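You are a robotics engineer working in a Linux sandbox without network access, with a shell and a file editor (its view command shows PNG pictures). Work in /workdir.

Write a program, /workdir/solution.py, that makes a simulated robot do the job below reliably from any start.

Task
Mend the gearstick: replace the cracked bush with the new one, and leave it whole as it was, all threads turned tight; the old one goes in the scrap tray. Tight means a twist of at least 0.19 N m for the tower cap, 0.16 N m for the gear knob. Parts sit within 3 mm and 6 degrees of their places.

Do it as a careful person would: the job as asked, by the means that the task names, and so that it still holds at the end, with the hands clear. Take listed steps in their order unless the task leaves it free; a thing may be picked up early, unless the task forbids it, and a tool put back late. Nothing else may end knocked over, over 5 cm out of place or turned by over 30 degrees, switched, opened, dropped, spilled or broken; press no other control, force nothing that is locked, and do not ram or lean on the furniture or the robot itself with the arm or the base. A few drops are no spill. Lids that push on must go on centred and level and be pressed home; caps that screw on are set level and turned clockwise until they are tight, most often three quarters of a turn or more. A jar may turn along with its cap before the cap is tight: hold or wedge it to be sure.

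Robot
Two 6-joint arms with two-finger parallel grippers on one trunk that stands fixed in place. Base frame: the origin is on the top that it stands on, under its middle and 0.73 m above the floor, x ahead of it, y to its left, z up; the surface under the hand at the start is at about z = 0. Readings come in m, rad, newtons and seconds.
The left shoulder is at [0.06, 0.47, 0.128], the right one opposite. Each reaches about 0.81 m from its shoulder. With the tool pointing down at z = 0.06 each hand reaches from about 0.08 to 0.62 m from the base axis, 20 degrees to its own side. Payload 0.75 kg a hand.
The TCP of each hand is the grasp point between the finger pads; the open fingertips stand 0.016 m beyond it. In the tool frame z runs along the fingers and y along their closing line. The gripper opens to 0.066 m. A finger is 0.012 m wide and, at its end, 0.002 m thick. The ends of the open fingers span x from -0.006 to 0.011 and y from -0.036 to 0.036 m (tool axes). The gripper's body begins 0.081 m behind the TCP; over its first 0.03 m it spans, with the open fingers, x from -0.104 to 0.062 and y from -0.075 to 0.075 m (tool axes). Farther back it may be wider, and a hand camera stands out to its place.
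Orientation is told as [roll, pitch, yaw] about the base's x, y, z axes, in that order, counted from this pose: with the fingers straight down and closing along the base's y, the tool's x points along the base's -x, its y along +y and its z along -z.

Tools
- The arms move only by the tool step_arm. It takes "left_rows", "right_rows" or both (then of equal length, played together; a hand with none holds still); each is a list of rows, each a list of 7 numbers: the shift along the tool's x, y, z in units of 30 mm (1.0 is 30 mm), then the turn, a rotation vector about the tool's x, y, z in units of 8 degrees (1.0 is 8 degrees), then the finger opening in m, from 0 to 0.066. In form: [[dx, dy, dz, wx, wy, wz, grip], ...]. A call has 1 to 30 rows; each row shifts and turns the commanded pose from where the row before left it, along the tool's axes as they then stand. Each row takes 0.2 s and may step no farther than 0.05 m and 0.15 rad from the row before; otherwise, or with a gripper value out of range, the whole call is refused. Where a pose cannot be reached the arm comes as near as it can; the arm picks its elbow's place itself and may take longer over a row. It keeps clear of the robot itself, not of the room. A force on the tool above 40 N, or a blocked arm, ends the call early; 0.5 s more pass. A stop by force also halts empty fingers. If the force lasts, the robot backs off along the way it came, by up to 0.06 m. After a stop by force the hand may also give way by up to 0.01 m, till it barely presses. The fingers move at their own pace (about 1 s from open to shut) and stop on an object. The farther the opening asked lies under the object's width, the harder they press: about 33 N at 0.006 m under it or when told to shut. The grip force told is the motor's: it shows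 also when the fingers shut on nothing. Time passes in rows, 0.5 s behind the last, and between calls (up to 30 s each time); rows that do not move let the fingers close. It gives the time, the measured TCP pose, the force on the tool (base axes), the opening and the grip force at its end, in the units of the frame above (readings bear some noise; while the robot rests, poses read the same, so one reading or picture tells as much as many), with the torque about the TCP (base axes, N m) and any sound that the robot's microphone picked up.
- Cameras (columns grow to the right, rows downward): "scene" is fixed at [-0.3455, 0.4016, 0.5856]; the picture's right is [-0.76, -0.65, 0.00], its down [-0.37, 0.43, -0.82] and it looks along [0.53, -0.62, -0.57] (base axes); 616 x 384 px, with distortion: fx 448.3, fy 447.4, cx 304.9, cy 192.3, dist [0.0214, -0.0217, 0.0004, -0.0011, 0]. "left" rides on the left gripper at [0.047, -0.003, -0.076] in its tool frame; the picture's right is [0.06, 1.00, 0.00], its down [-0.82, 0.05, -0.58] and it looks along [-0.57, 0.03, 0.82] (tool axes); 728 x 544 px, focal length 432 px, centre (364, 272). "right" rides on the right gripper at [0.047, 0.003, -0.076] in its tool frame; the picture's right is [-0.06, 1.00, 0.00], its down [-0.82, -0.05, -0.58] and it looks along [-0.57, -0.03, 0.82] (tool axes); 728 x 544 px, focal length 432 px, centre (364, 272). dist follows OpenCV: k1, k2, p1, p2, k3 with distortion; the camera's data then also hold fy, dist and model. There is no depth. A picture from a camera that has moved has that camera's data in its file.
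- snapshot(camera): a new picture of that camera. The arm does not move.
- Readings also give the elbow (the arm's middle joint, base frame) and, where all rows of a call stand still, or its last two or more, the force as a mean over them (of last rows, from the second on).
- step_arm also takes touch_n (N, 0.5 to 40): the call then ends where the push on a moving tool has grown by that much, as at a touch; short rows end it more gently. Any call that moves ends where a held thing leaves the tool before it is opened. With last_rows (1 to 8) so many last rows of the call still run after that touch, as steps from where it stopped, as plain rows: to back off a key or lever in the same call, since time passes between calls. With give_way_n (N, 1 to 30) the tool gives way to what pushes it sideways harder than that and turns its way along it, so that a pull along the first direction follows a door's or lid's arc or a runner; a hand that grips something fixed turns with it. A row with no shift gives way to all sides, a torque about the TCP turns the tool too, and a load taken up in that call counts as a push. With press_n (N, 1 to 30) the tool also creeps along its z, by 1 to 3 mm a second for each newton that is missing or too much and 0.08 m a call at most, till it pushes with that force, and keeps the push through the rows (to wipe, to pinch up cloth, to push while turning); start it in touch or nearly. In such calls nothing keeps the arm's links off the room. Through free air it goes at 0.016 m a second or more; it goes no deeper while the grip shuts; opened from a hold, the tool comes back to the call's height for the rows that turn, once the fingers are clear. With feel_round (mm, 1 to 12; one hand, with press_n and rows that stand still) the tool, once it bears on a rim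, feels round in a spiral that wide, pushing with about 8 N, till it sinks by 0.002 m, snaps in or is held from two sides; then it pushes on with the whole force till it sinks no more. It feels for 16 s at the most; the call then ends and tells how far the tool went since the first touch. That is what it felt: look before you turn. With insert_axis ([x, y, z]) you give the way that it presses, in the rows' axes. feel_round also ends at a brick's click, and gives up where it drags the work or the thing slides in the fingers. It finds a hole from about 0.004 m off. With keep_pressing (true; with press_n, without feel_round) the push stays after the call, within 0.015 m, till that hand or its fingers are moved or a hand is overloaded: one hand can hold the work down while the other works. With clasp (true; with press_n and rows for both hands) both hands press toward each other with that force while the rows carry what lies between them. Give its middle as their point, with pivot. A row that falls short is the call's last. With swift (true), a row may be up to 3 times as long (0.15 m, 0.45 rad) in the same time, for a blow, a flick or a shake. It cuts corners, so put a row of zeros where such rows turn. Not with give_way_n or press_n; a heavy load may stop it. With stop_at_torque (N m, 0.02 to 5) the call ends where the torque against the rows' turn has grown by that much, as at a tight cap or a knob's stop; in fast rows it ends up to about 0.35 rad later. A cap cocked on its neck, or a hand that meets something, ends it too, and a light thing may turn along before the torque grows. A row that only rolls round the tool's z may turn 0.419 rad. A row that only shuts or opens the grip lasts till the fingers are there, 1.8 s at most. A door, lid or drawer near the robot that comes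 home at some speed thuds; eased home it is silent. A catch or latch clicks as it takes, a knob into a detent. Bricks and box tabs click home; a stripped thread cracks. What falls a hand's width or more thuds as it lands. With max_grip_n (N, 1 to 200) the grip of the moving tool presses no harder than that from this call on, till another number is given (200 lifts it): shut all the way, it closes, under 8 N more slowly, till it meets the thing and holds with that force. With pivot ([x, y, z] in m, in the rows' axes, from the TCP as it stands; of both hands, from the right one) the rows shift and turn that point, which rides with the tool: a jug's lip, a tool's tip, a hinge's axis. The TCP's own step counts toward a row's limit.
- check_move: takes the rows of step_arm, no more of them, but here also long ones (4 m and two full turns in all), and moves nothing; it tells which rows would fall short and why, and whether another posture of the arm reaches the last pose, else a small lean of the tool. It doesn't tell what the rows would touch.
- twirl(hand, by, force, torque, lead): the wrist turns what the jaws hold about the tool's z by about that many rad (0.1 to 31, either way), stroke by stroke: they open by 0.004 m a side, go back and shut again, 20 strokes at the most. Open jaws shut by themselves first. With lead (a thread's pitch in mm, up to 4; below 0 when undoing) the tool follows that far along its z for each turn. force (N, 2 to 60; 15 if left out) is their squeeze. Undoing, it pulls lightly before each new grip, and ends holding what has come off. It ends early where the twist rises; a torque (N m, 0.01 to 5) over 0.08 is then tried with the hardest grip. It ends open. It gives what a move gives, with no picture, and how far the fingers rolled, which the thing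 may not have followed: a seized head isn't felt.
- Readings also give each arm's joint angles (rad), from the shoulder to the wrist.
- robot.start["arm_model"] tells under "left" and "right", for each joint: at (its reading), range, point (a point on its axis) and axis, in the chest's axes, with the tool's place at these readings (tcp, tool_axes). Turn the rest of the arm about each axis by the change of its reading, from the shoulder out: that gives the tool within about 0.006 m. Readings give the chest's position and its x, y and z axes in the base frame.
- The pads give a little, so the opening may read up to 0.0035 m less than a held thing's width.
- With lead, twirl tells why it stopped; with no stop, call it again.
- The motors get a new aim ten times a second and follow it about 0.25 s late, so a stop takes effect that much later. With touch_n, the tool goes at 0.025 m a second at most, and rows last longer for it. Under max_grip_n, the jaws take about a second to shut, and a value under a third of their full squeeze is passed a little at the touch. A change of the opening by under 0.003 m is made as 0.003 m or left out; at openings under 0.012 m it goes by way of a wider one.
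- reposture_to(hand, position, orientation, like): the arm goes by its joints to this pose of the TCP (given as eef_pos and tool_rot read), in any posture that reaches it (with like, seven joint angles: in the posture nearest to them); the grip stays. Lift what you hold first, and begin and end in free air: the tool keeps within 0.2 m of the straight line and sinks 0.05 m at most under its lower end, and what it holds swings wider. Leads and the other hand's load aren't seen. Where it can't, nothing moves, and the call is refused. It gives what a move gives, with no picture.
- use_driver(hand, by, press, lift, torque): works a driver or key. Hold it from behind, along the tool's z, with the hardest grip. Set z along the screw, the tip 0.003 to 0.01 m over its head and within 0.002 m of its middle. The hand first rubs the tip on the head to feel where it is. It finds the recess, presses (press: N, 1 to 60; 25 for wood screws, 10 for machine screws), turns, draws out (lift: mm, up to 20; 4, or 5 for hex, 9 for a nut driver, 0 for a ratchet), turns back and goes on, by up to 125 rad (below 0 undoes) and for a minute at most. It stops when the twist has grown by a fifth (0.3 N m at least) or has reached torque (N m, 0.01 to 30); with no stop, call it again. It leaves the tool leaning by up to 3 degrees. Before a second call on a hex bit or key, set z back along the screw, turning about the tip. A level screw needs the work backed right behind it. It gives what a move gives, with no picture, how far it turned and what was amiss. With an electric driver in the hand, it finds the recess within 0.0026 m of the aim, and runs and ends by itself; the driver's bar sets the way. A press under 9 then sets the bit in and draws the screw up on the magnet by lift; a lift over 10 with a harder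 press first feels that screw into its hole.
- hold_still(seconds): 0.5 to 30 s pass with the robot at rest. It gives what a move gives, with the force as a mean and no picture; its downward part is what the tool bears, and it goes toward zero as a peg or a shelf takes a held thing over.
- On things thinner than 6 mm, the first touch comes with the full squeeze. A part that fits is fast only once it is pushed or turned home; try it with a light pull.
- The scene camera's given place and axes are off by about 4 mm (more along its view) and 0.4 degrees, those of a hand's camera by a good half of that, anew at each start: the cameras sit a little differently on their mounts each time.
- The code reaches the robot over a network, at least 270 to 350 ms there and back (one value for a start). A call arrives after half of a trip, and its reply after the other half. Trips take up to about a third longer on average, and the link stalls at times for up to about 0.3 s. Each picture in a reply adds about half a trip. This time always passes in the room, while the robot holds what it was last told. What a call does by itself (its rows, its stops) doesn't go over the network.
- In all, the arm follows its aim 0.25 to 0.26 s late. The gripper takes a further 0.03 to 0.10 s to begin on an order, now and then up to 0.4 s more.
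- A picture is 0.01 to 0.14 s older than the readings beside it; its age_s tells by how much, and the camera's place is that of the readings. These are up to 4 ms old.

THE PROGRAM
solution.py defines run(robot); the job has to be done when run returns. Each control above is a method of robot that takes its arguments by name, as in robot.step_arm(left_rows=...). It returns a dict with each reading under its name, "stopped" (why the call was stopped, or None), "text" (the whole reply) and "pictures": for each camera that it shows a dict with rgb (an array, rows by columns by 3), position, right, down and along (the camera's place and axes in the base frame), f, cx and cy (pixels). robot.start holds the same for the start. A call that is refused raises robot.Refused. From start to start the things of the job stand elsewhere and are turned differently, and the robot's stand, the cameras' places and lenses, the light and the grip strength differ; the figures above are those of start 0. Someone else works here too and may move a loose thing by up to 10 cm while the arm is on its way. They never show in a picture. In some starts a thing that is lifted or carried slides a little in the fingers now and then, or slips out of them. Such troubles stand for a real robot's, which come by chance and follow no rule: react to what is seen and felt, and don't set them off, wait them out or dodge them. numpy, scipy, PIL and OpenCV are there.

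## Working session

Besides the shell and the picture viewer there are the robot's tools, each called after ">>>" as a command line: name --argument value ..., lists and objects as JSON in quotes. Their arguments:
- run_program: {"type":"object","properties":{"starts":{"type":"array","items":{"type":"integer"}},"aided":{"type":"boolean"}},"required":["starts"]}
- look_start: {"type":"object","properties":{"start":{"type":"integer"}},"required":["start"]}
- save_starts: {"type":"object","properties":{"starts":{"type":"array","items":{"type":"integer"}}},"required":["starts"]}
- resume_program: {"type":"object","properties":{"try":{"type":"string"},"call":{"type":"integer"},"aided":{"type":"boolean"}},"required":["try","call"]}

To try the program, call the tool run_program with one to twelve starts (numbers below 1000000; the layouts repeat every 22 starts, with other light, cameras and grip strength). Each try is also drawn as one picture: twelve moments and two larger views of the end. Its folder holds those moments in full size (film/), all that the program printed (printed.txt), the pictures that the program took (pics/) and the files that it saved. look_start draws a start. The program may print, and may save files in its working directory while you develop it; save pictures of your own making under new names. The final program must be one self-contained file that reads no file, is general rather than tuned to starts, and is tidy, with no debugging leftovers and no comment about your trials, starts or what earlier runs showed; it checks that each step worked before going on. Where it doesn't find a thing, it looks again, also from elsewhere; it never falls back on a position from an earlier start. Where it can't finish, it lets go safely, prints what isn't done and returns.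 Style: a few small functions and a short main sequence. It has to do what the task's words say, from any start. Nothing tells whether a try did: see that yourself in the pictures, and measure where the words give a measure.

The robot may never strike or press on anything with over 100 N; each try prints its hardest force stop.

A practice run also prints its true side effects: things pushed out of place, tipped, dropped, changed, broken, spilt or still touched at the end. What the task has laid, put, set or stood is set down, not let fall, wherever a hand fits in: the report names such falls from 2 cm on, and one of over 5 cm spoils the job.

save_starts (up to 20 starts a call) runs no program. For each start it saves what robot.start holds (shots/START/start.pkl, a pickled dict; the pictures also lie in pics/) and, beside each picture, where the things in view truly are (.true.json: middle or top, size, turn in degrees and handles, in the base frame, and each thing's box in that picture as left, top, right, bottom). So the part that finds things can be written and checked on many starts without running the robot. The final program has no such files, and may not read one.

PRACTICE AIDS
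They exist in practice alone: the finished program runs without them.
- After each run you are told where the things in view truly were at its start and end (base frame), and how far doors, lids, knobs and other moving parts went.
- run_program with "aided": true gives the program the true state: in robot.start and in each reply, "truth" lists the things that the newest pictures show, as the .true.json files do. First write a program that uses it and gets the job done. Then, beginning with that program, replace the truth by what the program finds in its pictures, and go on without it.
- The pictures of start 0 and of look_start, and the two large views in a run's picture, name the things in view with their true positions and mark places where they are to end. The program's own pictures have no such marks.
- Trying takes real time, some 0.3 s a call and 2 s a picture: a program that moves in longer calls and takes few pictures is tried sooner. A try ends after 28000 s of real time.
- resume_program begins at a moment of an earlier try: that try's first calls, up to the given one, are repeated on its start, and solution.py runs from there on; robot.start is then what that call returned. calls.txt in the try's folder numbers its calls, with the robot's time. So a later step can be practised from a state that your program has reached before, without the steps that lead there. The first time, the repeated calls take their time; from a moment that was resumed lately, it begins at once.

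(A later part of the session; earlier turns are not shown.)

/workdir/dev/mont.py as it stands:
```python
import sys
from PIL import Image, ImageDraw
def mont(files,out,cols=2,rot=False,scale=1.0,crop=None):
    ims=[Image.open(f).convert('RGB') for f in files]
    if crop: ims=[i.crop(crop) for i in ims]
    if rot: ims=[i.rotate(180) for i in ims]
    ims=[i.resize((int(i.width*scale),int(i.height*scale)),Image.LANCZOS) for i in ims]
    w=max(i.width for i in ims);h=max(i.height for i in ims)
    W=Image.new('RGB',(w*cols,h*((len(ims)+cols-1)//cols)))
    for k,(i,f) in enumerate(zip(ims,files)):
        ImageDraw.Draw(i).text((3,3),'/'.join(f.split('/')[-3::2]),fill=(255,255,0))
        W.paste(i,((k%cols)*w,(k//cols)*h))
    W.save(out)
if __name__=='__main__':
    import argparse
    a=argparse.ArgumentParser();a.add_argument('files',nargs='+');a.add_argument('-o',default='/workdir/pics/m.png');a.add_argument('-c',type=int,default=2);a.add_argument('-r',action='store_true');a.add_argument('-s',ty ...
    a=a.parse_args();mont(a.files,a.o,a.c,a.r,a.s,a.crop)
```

```bash
cd /workdir; dev/R 032_start2 25 125 "free_spot"; echo; dev/R 032_start2 195 262 "free_spot"; echo; dev/R 032_start2 375 470 "free_spot|locate|check:"
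```

```text
26 locate sc0.79 g[185.4 -6.9] yaw1.3 sag-2.5 TRUE [180,-15,31] t0
26 take_off gear knob
29 lift_off gear knob left
32 locate sc0.79 g[185.3 -7.6] yaw0.5 sag-1.9 TRUE [180,-15,31] t0
32 height_on_lever gear knob 0.4 sc0.96 c0.96 TRUE [180,-15,169] t0
40 grasp l p[184.5 -6.0 176.5] w36.3 Fz0 Mz0.05 q7 -2.84
45 grasp l p[185.5 -7.5 174.1] w35.3 Fz0 Mz0.01 q7 -2.85
52 grasp l p[186.2 -8.7 179.4] w36.1 Fz-0 Mz-0.03 q7 -2.84
62 grasp l p[185.7 -8.4 181.5] w36.5 Fz7 Mz-0.09 q7 -2.84
67 slide True to 195 l p[184.6 -8.1 185.4] w36.5 Fz-5 Mz0.10 q7 2.85 | 182.7/-3 182.8/0 185.3/-3 185.4/-5
69 slide False to 220 l p[184.9 -10.4 185.5] w36.3 Fz4 Mz0.13 q7 2.84 | 186.2/-23
69 MISHAP the gear knob sticks on the lever
69 let_go left
72 slide False to 220 l p[185.1 -10.2 185.9] w36.3 Fz4 Mz0.08 q7 2.84 | 186.1/-24(1,-3)
76 take_off gear knob
79 lift_off gear knob left
82 locate sc0.72 g[185.8 -7.1] yaw0.5 sag-2.2 TRUE [180,-15,31] t0
82 height_on_lever gear knob 4.5 sc0.96 c0.95 TRUE [180,-15,174] t0
88 grasp l p[185.7 -6.8 181.5] w36.5 Fz2 Mz-0.15 q7 -2.84
93 slide False to 195 l p[186.0 -9.8 185.1] w36.5 Fz5 Mz0.04 q7 2.85 | 185.5/-14 185.5/-8 185.7/-11
99 grasp l p[184.4 -7.7 182.3] w36.1 Fz-0 Mz-0.07 q7 -2.83
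105 slide False to 196 l p[184.2 -9.1 183.3] w35.9 Fz3 Mz0.05 q7 2.85 | 183.6/-8 184.1/-0 184.9/-6 186.1/-11
111 grasp l p[184.4 -5.7 182.9] w36.5 Fz2 Mz-0.08 q7 -2.84
116 slide True to 196 l p[183.6 -5.1 198.7] w36.5 Fz-6 Mz0.13 q7 2.85 | 188.4/-1 192.2/-6 195.2/-6 198.7/-6
118 slide True to 220 l p[184.0 -6.1 220.5] w36.5 Fz
119 check_hold [1.3 -0.2 5.9] tilt-0.7 sc0.90 c0.91 l p[184.0 -6.1 220.5] w36.5 Fz-8 Mz0.01 q7 2.85 TRUE [179,-15,214] t1
119 set_down left

201 grasp l p[185.0 -7.0 85.7] w51.7 Fz0 Mz0.21 q7 -2.85
210 grasp l p[185.2 -7.4 88.8] w51.9 Fz0 Mz-0.05 q7 -2.84
214 slide False to 102 l p[185.0 -7.4 91.0] w51.9 Fz-5 Mz0.11 q7 2.85 | 90.1/-13 90.9/-20
219 grasp l p[185.3 -7.2 89.5] w51.7 Fz5 Mz-0.08 q7 -2.85
223 slide False to 103 l p[185.0 -6.4 92.4] w51.7 Fz-5 Mz0.10 q7 2.85 | 91.1/-14 92.4/-16
227 grasp l p[185.5 -7.8 92.3] w51.7 Fz1 Mz-0.03 q7 -2.86
231 slide True to 105 l p[184.2 -6.4 99.3] w51.7 Fz-6 Mz0.13 q7 2.82 | 96.3/-4 96.7/-6 99.3/-6
235 !! stopped in row 1 (left hand): the held thing left the tool; 
235 MISHAP stopped in row 1 (left hand): the held thing left the tool; 
235 let_go left
239 take_off tower cap
242 lift_off tower cap left
245 locate sc0.75 g[185.3 -6.8] yaw0.6 sag-2.5 TRUE [180,-15,31] t0
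245 height_on_lever tower cap 5.6 sc0.64 c0.79 TRUE [180,-15,83] t0
256 grasp l p[184.8 -6.4 90.6] w51.9 Fz4 Mz0.08 q7 -2.84
260 slide True to 101 l p[186.4 -8.6 101.3] w51.5 Fz-2 Mz0.13 q7 2.83 | 113.9/-6 128.1/-5 141.2/-6 93.2/-4 95.5/-4 101.3/-2

375 touch_down 14 to 6 r p[118.0 -253.9 28.7] w30.6 Fz18 Mz-0.06 q7 -0.03 | 46.2/2 43.8/3 40.1/4 37.3/4 34.0/4 32.0/5 29.6/6 28.7/18
381 find_part cracked bush [117.3 -258.3 12.9] ax[-0.0 -0.4 89.6] TRUE [109,-251,14] t0 ['[117.3 -258.3]sc0.78 c0.73']
381 put_on new bush
387 is_plain 0.84
387 height_on_lever new bush None sc0.54 c0.54 TRUE [217,126,16] t26
390 find_part new bush [220.8 133.3 16.3] ax[-8.7 22.9 -65.3] TRUE [217,126,16] t26 ['[220.8 133.3]sc0.75 c0.91']
390 pick_up new bush left
396 find_part new bush [217.4 135.6 28.5] ax[-7.3 3.1 82.1] TRUE [217,126,16] t26 ['[217.4 135.6]sc0.54 c0.88']
401 fit_part [216.1 135.6 25.1] ax[-16.2 4.2 73.2] sc0.48 c0.91 TRUE [217,126,16] t26
407 MISHAP the new bush is not in the fingers
407 let_go left
411 put_on new bush
413 is_plain 0.84
413 height_on_lever new bush None sc0.59 c0.53 TRUE [237,101,10] t0
416 find_part new bush [238.6 111.7 16.5] ax[-0.7 -0.9 88.9] TRUE [237,101,10] t0 ['[238.6 111.7]sc0.77 c0.93']
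416 pick_up new bush left
423 find_part new bush [240.2 107.6 9.5] ax[-0.3 0.4 89.4] TRUE [237,101,10] t0 ['[240.2 107.6]sc0.80 c0.91']
426 fit_part [240.4 107.7 9.1] ax[-0.3 0.3 89.6] sc0.85 c0.91 TRUE [237,101,10] t0
429 grasp l p[239.7 108.0 24.3] w30.6 Fz4 Mz0.08 q7 0.05
431 check_hold [-1.0 0.0 15.4] tilt0.7 sc0.81 c0.82 l p[239.9 109.1 59.6] w30.6 Fz-5 Mz-0.10 q7 0.06 TRUE [237,101,45] t0
431 lower_onto_lever new bush left
435 check_hold [-1.4 0.1 15.9] tilt-2.0 sc0.88 c0.85 l p[188.0 -2.2 205.1] w30.6 Fz5 Mz0.16 q7 0.01 TRUE [183,-11,191] t1
445 slide True to 163 l p[185.1 -0.8 165.8] w30.6 Fz1 Mz0.13 q7 0.00 | 193.0/4 189.0/4 186.1/4 180.6/2 172.9/3 167.3/4 165.8/1
450 slide True to 96 l p[185.5 0.7 95.3] w30.6 Fz4 Mz0.06 q7 0.01 | 152.3/4 138.2/4 122.9/5 108.3/3 95.3/4
456 touch_down 7 to 66 l p[185.7 -0.7 77.8] w30.6 Fz10 Mz0.07 q7 0.01 | 92.3/1 89.2/4 84.4/3 82.7/4 78.3/2 77.8/10
463 is_plain 0.25
463 height_on_lever new bush -2.3 sc0.78 c0.75 TRUE [181,-9,64] t0
463 put_on spring
464 height_on_lever spring None sc0.44 c0.00 TRUE [172,183,17] t0
467 find_part spring [175.8 189.2 13.1] ax[-1.2 -0.5 88.7] TRUE [172,183,17] t0 ['[175.8 189.2]sc0.89 c0.55']
467 pick_up spring left
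```

```bash
cd /workdir; dev/R 032_start2 260 375 "free_spot|reddest" | head -32; dev/V 032_start2 390 396 401 426 -z 200 -c 4 -s 0.9
```

```text
260 slide True to 101 l p[186.4 -8.6 101.3] w51.5 Fz-2 Mz0.13 q7 2.83 | 113.9/-6 128.1/-5 141.2/-6 93.2/-4 95.5/-4 101.3/-2
268 slide True to 220 l p[185.2 -9.7 220.7] w51.5 Fz
269 check_hold [-4.8 -0.0 7.1] tilt0.2 sc0.76 c0.86 l p[185.2 -9.7 220.7] w51.5 Fz-8 Mz0.11 q7 2.84 TRUE [181,-13,214] t1
269 set_down left
278 touch_down 6 to 10 l p[109.5 161.8 38.3] w51.5 Fz8 Mz0.10 q7 0.09 | 49.3/3 45.8/3 43.1/2 40.0/2 38.3/8
282 take_off spring
285 lift_off spring left
288 locate sc0.79 g[186.2 -1.6] yaw10.0 sag-3.0 TRUE [181,-10,31] t0
288 height_on_lever spring -1.1 sc0.83 c0.41 TRUE [181,-10,82] t0
301 grasp l p[187.4 -3.2 91.7] w17.1 Fz0 Mz0.08 q7 0.00
310 slide True to 220 l p[187.9 -3.4 219.7] w17.1 Fz
311 check_hold [0.8 -0.0 10.3] tilt2.5 sc0.87 c0.73 l p[187.9 -3.4 219.7] w17.1 Fz-7 Mz0.15 q7 0.01 TRUE [183,-11,210] t0
311 set_down left
323 touch_down 6 to -2 l p[176.7 186.7 25.9] w17.1 Fz10 Mz0.04 q7 -0.12 | 39.5/2(2,-2) 37.4/3 34.4/4 31.9/4 28.6/4 26.5/8 25.9/10
327 scrap cracked bush
339 lift_off cracked bush right
342 locate sc0.70 g[188.0 -17.2] yaw9.7 sag-0.3 TRUE [181,-10,31] t0
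342 height_on_lever cracked bush -2.0 sc0.75 c0.67 TRUE [181,-10,64] t0
350 grasp r p[187.5 -16.8 79.1] w30.6 Fz3 Mz0.02 q7 -0.06
360 slide True to 220 r p[187.0 -16.1 217.5] w30.6 F
361 check_hold [-0.5 0.0 15.9] tilt-2.2 sc0.90 c0.88 r p[187.0 -16.1 217.5] w30.6 Fz-5 Mz-0.09 q7 -0.07 TRUE [180,-10,203] t0
364 set_down right
375 touch_down 14 to 6 r p[118.0 -253.9 28.7] w30.6 Fz18 Mz-0.06 q7 -0.03 | 46.2/2 43.8/3 40.1/4 37.3/4 34.0/4 32.0/5 29.6/6 28.7/18
```

View /workdir/pics/m.png

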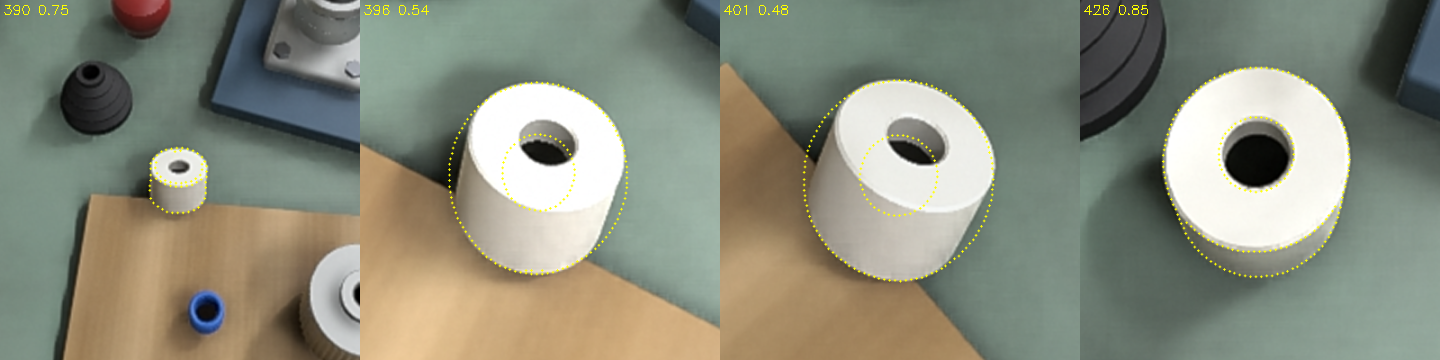

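```bash
cd /workdir; dev/R 032_start2 695 1080 "free_spot|locate|check:|pick_up|set_down" 170 | head -60; echo; dev/R 032_start8 325 345 "free_spot|locate"
```

```text
699 find_part gear knob [294.5 40.1 19.2] ax[4.4 2.2 85.1] TRUE [292,33,19] t0 ['[294.5 40.1]sc0.92 c0.97']
702 fit_part [295.5 40.2 19.9] ax[3.5 2.4 85.8] sc0.94 c0.97 TRUE [292,33,19] t0
709 go miss [0.1 2.3 -0.8]
710 grasp l p[295.7 39.1 27.1] w36.5 Fz1 Mz0.02 q7 0.02
712 check_hold [2.0 0.0 7.5] tilt-1.7 sc0.90 c0.89 l p[295.4 39.5 64.6] w36.5 Fz-5 Mz0.00 q7 0.02 TRUE [291,34,57] t0
726 touch_down 5 to 6 l p[276.9 101.9 27.0] w36.5 Fz8 Mz-0.10 q7 -0.01 | 48.1/3 44.4/4 40.5/3 36.2/0 34.0/2 31.8/3 28.9/2 27.2/6 27.0/8
734 find_part gear knob [276.0 106.0 19.4] ax[-1.2 0.3 88.8] TRUE [272,97,19] t0 ['[276.0 106.0]sc0.90 c0.89']
741 find_part gear knob [275.1 103.3 19.5] ax[3.8 2.5 85.5] TRUE [272,97,19] t0 ['[275.1 103.3]sc0.94 c0.97']
744 fit_part [275.2 103.4 19.6] ax[3.9 2.4 85.5] sc0.94 c0.97 TRUE [272,97,19] t0
747 grasp l p[275.3 103.2 25.6] w36.3 Fz6 Mz0.08 q7 -0.01
749 check_hold [-0.5 -0.1 5.9] tilt13.7 sc0.87 c0.90 l p[273.5 105.0 61.8] w36.3 Fz-6 Mz-0.08 q7 -0.01 TRUE [270,98,56] t1
759 touch_down 10 to 5 l p[119.0 158.9 38.7] w36.3 Fz14 Mz0.00 q7 0.05 | 43.3/1 39.6/2 38.8/6 38.7/14
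766 find_part gear knob [116.0 172.3 25.5] ax[2.2 -5.0 84.5] TRUE [113,165,28] t0 ['[116.0 172.3]sc0.98 c0.98']
771 find_part gear knob [117.9 173.1 29.3] ax[-2.5 5.0 84.4] TRUE [113,165,28] t0 ['[117.9 173.1]sc0.92 c0.98']
774 fit_part [118.1 172.8 29.4] ax[-3.1 6.5 82.8] sc0.93 c0.98 TRUE [113,165,28] t0
777 grasp l p[118.2 173.6 35.8] w36.5 Fz2 Mz0.00 q7 0.32
779 check_hold [0.6 -0.1 8.4] tilt-6.1 sc0.92 c0.91 l p[118.6 174.0 72.5] w36.5 Fz-6 Mz0.07 q7 0.30 TRUE [113,165,65] t0
794 touch_down 6 to 7 l p[295.9 47.6 27.1] w36.5 Fz9 Mz-0.03 q7 0.01 | 47.0/0 44.9/2 42.3/3 39.6/4 37.4/3 32.8/2 30.9/4 27.5/4 27.1/9
802 find_part gear knob [295.4 49.3 20.3] ax[-1.3 1.1 88.3] TRUE [292,40,19] t0 ['[295.4 49.3]sc0.89 c0.86']
808 find_part gear knob [295.2 46.6 19.2] ax[3.8 2.8 85.3] TRUE [292,40,19] t0 ['[295.2 46.6]sc0.93 c0.97']
811 fit_part [295.5 46.9 19.8] ax[3.5 2.9 85.4] sc0.95 c0.97 TRUE [292,40,19] t0
818 grasp l p[295.0 45.3 27.8] w36.5 Fz-1 Mz-0.08 q7 0.02
820 check_hold [-0.4 -0.0 8.2] tilt15.3 sc0.91 c0.90 l p[294.1 47.5 63.2] w36.5 Fz-6 Mz-0.01 q7 0.02 TRUE [290,41,55] t1
833 touch_down 8 to 7 l p[288.2 110.7 31.8] w36.5 Fz11 Mz0.00 q7 -0.04 | 46.4/2 43.3/2 39.4/3 37.4/2 35.7/2 32.9/3 31.8/4 31.8/11
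837 MISHAP the gear knob does not sit squarely in the fingers
837 put_on gear knob
841 height_on_lever gear knob None sc0.10 c0.00 TRUE [280,114,19] t0
844 find_part gear knob [283.1 122.4 18.8] ax[-1.3 -0.1 88.7] TRUE [280,114,19] t0 ['[283.1 122.4]sc0.94 c0.89']
851 find_part gear knob [282.0 120.4 19.6] ax[3.8 3.0 85.1] TRUE [280,114,19] t0 ['[282.0 120.4]sc0.93 c0.97']
854 fit_part [282.4 120.7 19.8] ax[4.0 3.1 84.9] sc0.93 c0.97 TRUE [280,114,19] t0
857 grasp l p[283.0 120.8 25.5] w36.5 Fz4 Mz-0.09 q7 -0.05
859 check_hold [-0.4 -0.1 6.3] tilt14.3 sc0.88 c0.89 l p[282.4 122.3 60.9] w36.5 Fz-7 Mz-0.09 q7 -0.04 TRUE [280,116,55] t1
870 touch_down 8 to 5 l p[121.5 159.3 38.4] w36.5 Fz12 Mz-0.03 q7 0.05 | 46.0/3 44.0/4 40.2/2 38.6/5 38.4/12
877 find_part gear knob [114.6 167.5 25.4] ax[2.5 -4.8 84.6] TRUE [112,161,28] t0 ['[114.6 167.5]sc0.98 c0.99']
882 find_part gear knob [116.9 168.2 29.4] ax[-2.1 4.4 85.1] TRUE [112,161,28] t0 ['[116.9 168.2]sc0.93 c0.98']
885 fit_part [117.0 168.0 29.5] ax[-2.9 6.2 83.2] sc0.93 c0.98 TRUE [112,161,28] t0
888 grasp l p[116.8 169.4 35.7] w36.5 Fz3 Mz0.04 q7 0.07
890 check_hold [-2.2 -0.0 7.0] tilt23.5 sc1.00 c0.89 l p[116.7 170.0 75.3] w36.5 Fz-6 Mz-0.07 q7 0.07 TRUE [112,162,68] t0
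911 touch_down 8 to 6 l p[292.6 55.9 32.9] w36.5 Fz8 Mz0.09 q7 0.87 | 47.3/-0 45.6/2 41.7/-0 40.4/2 37.8/3 34.5/4 32.9/5 32.9/8
916 !! None ['left hand out of reach,approached as far as the arm can: row 5 (row 5: joint 5 at its end (1 is at the shoulder); short by 0.006 m and 0.0 rad)']
919 find_part gear knob [280.3 60.7 19.7] ax[-0.8 1.7 88.1] TRUE [277,51,19] t0 ['[280.3 60.7]sc0.86 c0.86']
925 find_part gear knob [280.0 57.7 19.0] ax[4.6 2.2 84.9] TRUE [277,51,19] t0 ['[280.0 57.7]sc0.95 c0.97']
928 fit_part [280.2 57.9 19.5] ax[4.2 2.2 85.3] sc0.93 c0.97 TRUE [277,51,19] t0
935 grasp l p[279.5 57.4 26.8] w36.3 Fz-1 Mz0.00 q7 0.04
937 check_hold [-0.5 -0.1 7.3] tilt12.9 sc0.88 c0.90 l p[277.7 60.3 62.2] w36.3 Fz-6 Mz0.06 q7 0.04 TRUE [275,53,56] t1
947 touch_down 6 to 6 l p[120.4 158.6 39.2] w36.3 Fz10 Mz0.02 q7 0.04 | 47.9/-1 42.5/3 39.3/4 39.2/10
954 find_part gear knob [113.4 170.0 25.2] ax[2.2 -5.1 84.5] TRUE [112,162,28] t0 ['[113.4 170.0]sc0.98 c0.99']
959 find_part gear knob [117.2 169.7 29.4] ax[-2.3 4.5 84.9] TRUE [112,162,28] t0 ['[117.2 169.7]sc0.94 c0.99']
962 fit_part [117.3 169.5 29.2] ax[-2.7 6.4 83.1] sc0.93 c0.98 TRUE [112,162,28] t0
970 grasp l p[115.7 170.3 37.4] w36.7 Fz0 Mz0.04 q7 0.26
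972 check_hold [0.5 -0.0 10.2] tilt-6.3 sc0.90 c0.91 l p[115.7 171.7 74.5] w36.7 Fz-5 Mz0.02 q7 0.26 TRUE [111,163,65] t0
988 touch_down 9 to 9 l p[292.1 55.6 28.8] w36.7 Fz11 Mz-0.10 q7 0.01 | 49.3/1 46.6/2 43.5/2 41.7/4 39.3/3 36.0/3 33.3/4 30.5/3 28.9/7 28.8/11
992 MISHAP the gear knob does not sit squarely in the fingers
992 put_on gear knob
995 height_on_lever gear knob None sc0.10 c0.00 TRUE [288,49,19] t0
998 find_part gear knob [292.2 57.5 19.8] ax[-0.2 1.3 88.7] TRUE [288,49,19] t0 ['[292.2 57.5]sc0.91 c0.86']
1004 find_part gear knob [291.2 55.6 19.6] ax[4.5 2.7 84.8] TRUE [288,49,19] t0 ['[291.2 55.6]sc0.93 c0.97']
1007 fit_part [291.5 55.5 19.9] ax[3.7 2.7 85.4] sc0.96 c0.97 TRUE [288,49,19] t0
1010 grasp l p[290.4 54.8 25.5] w36.5 Fz3 Mz0.01 q7 0.01
1012 check_hold [0.6 -0.1 5.5] tilt-0.4 sc0.89 c0.90 l p[290.8 54.7 61.8] w36.5 Fz-6 Mz-0.03 q7 0.01 TRUE [287,48,56] t1

328 find_part cracked bush [35.1 -186.1 12.0] ax[-0.2 -0.5 89.5] TRUE [44,-190,14] t0 ['[35.1 -186.1]sc0.79 c0.73']
328 put_on new bush
334 is_plain 0.98
334 height_on_lever new bush None sc0.62 c0.50 TRUE [164,94,16] t90
337 find_part new bush [165.6 94.1 18.3] ax[-6.1 -83.5 2.2] TRUE [164,94,16] t90 ['[165.6 94.1]sc0.92 c0.84']
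337 pick_up new bush left
343 find_part new bush [164.6 94.1 18.0] ax[-7.3 -82.7 0.0] TRUE [164,94,16] t90 ['[186.6 172.5]sc0.46 c0.99','[164.6 94.1]sc0.94 c0.97']
343 MISHAP the left hand has no room
343 let_go left
```

```bash
cd /workdir; dev/R 032_start2 1012 1085 "free_spot|check:|pick_up|set_down" 190; cat > solution.py <<'E'
import numpy as np, pickle
from scipy.spatial.transform import Rotation as Rot
def run(robot):
    R=Rot.from_euler('z',1.35)*Rot.from_euler('y',-0.95)
    robot.step_arm(left_rows=[[0,1,-0.1,0,0,0,0.066]]*9)
    for p in ([0.165,-0.085,0.215],[0.172,-0.052,0.2]):
        print(robot.reposture_to(hand='right',position=p,orientation=list(R.as_euler('xyz')))['text'][:30])
        robot.hold_still(seconds=1)
        robot.snapshot(camera='right')
E
```

```text
1012 check_hold [0.6 -0.1 5.5] tilt-0.4 sc0.89 c0.90 l p[290.8 54.7 61.8] w36.5 Fz-6 Mz-0.03 q7 0.01 TRUE [287,48,56] t1
1012 lower_onto_lever gear knob left
1017 check_hold [0.7 -0.2 5.4] tilt-0.6 sc0.93 c0.91 l p[186.4 -0.7 203.8] w36.5 Fz5 Mz-0.13 q7 2.86 TRUE [182,-9,198] t0
1018 locate sc0.75 g[184.7 0.7] yaw10.6 sag-2.8 TRUE [180,-8,31] t0
1029 touch_down 9 to 169 l p[184.8 -0.0 182.3] w36.5 Fz12 Mz0.07 q7 2.86 | 190.5/4 186.2/4 183.7/4 182.5/4 182.5/6 182.4/8 182.3/12
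1030 start_thread gear knob left
1035 slide True to 193 l p[184.9 -0.6 181.3] w36.5 Fz-2 Mz0.07 q7 -2.82 | 181.4/7 181.2/2 181.3/-0 181.3/-2
1039 touch_down 9 to 153 l p[185.2 -2.6 182.5] w36.5 Fz18 Mz0.11 q7 2.85 | 182.8/1 182.7/9 182.5/18
1045 slide True to 193 l p[184.7 -1.5 180.7] w36.5 Fz1 Mz0.07 q7 -2.84 | 180.8/3 180.9/-2 180.9/0 180.7/1
1051 touch_down 5 to 152 l p[184.0 -0.3 181.7] w36.5 Fz12 Mz-0.17 q7 2.85 | 181.9/5 181.8/8 181.8/2 181.7/11 181.7/12
1057 slide True to 192 l p[184.8 -1.0 180.6] w36.5 Fz5 Mz-0.11 q7 -2.83 | 180.5/6 180.6/0 180.5/7 180.6/5
1063 touch_down 10 to 152 l p[184.4 0.6 181.5] w36.5 Fz21 Mz-0.05 q7 2.85 | 181.7/8 181.6/12 181.6/10 181.6/12 181.5/21
1064 MISHAP the gear knob does not catch its thread
1064 let_go left
1068 slide False to 220 l p[184.9 0.4 181.8] w36.5 Fz10 Mz-0.08 q7 2.86 | 181.6/0 184.6/-9
1072 put_on gear knob
1075 locate sc0.70 g[185.8 -0.5] yaw9.7 sag-2.7 TRUE [180,-8,31] t0
1075 height_on_lever gear knob 7.0 sc0.97 c0.95 TRUE [181,-8,177] t0
1075 tighten gear knob left
1082 grasp l p[184.9 1.7 184.0] w36.5 Fz0 Mz-0.06 q7 2.86
```

>>> run_program --starts '[0]' --aided true

```text
start 0: the program ran to its end; ended at 11 s after 7 calls; force stops 0; side effects: none; picture: runs/033_start0/film.png
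truly, at the start (base frame, m): gearstick middle [0.18, -0.015, 0.031], turned -90.0 degrees; gear lever rod middle [0.18, -0.015, 0.093], turned -90.0 degrees; new bush middle [0.116, 0.21, 0.019], turned -60.0 degrees; lever gaiter middle [0.18, -0.015, 0.113], turned -90.0 degrees; tower cap middle [0.18, -0.015, 0.077], turned -90.0 degrees; gear knob middle [0.18, -0.015, 0.169], turned -90.0 degrees; yellow test lead middle [0.353, -0.48, 0.003]; blue test lead middle [0.353, -0.54, 0.003]; yellow plug middle [0.509, -0.46, 0.007], turned 90.0 degrees; yellow plug middle [0.509, -0.5, 0.007], turned 90.0 degrees; blue plug middle [0.509, -0.52, 0.007], turned 90.0 degrees; blue plug middle [0.509, -0.56, 0.007], turned 90.0 degrees; gearstick leaflet middle [0.549, -0.11, 0.133], turned -78.0 degrees; spare parts board middle [0.176, 0.254, 0.005], turned -69.0 degrees; scrap tray middle [0.156, -0.307, 0.018], turned -116.0 degrees
truly, at the end (base frame, m): gearstick middle [0.18, -0.015, 0.031], turned -90.0 degrees; gear lever rod middle [0.18, -0.015, 0.093], turned -90.0 degrees; new bush middle [0.116, 0.21, 0.019], turned -60.0 degrees; lever gaiter middle [0.18, -0.015, 0.113], turned -90.0 degrees; tower cap middle [0.18, -0.015, 0.077], turned -90.0 degrees; gear knob middle [0.18, -0.015, 0.169], turned -90.0 degrees; spare parts board middle [0.176, 0.254, 0.005], turned -69.0 degrees; scrap tray middle [0.156, -0.307, 0.018], turned -116.0 degrees; red test lead middle [0.353, 0.45, 0.003]; green test lead middle [0.353, 0.51, 0.003]; red plug middle [0.509, 0.43, 0.007], turned 90.0 degrees; red plug middle [0.509, 0.47, 0.007], turned 90.0 degrees; gearstick leaflet middle [0.549, -0.11, 0.133], turned -78.0 degrees; green plug middle [0.509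, 0.49, 0.007], turned 90.0 degrees; white test lead middle [0.353, 0.57, 0.003]; green plug middle [0.509, 0.53, 0.007], turned 90.0 degrees
clock: 5.0
left_eef_pos: [0.29
clock: 8.6
left_eef_pos: [0.29
```

```bash
cd /workdir; python3 dev/mont.py -r runs/033_start0/pics/*right.png -c 3 -s 1; ls runs/033_start0/pics
```

```text
000_left.json
000_left.png
000_right.json
000_right.png
000_scene.json
000_scene.png
005_right.json
005_right.png
008_right.json
008_right.png
```

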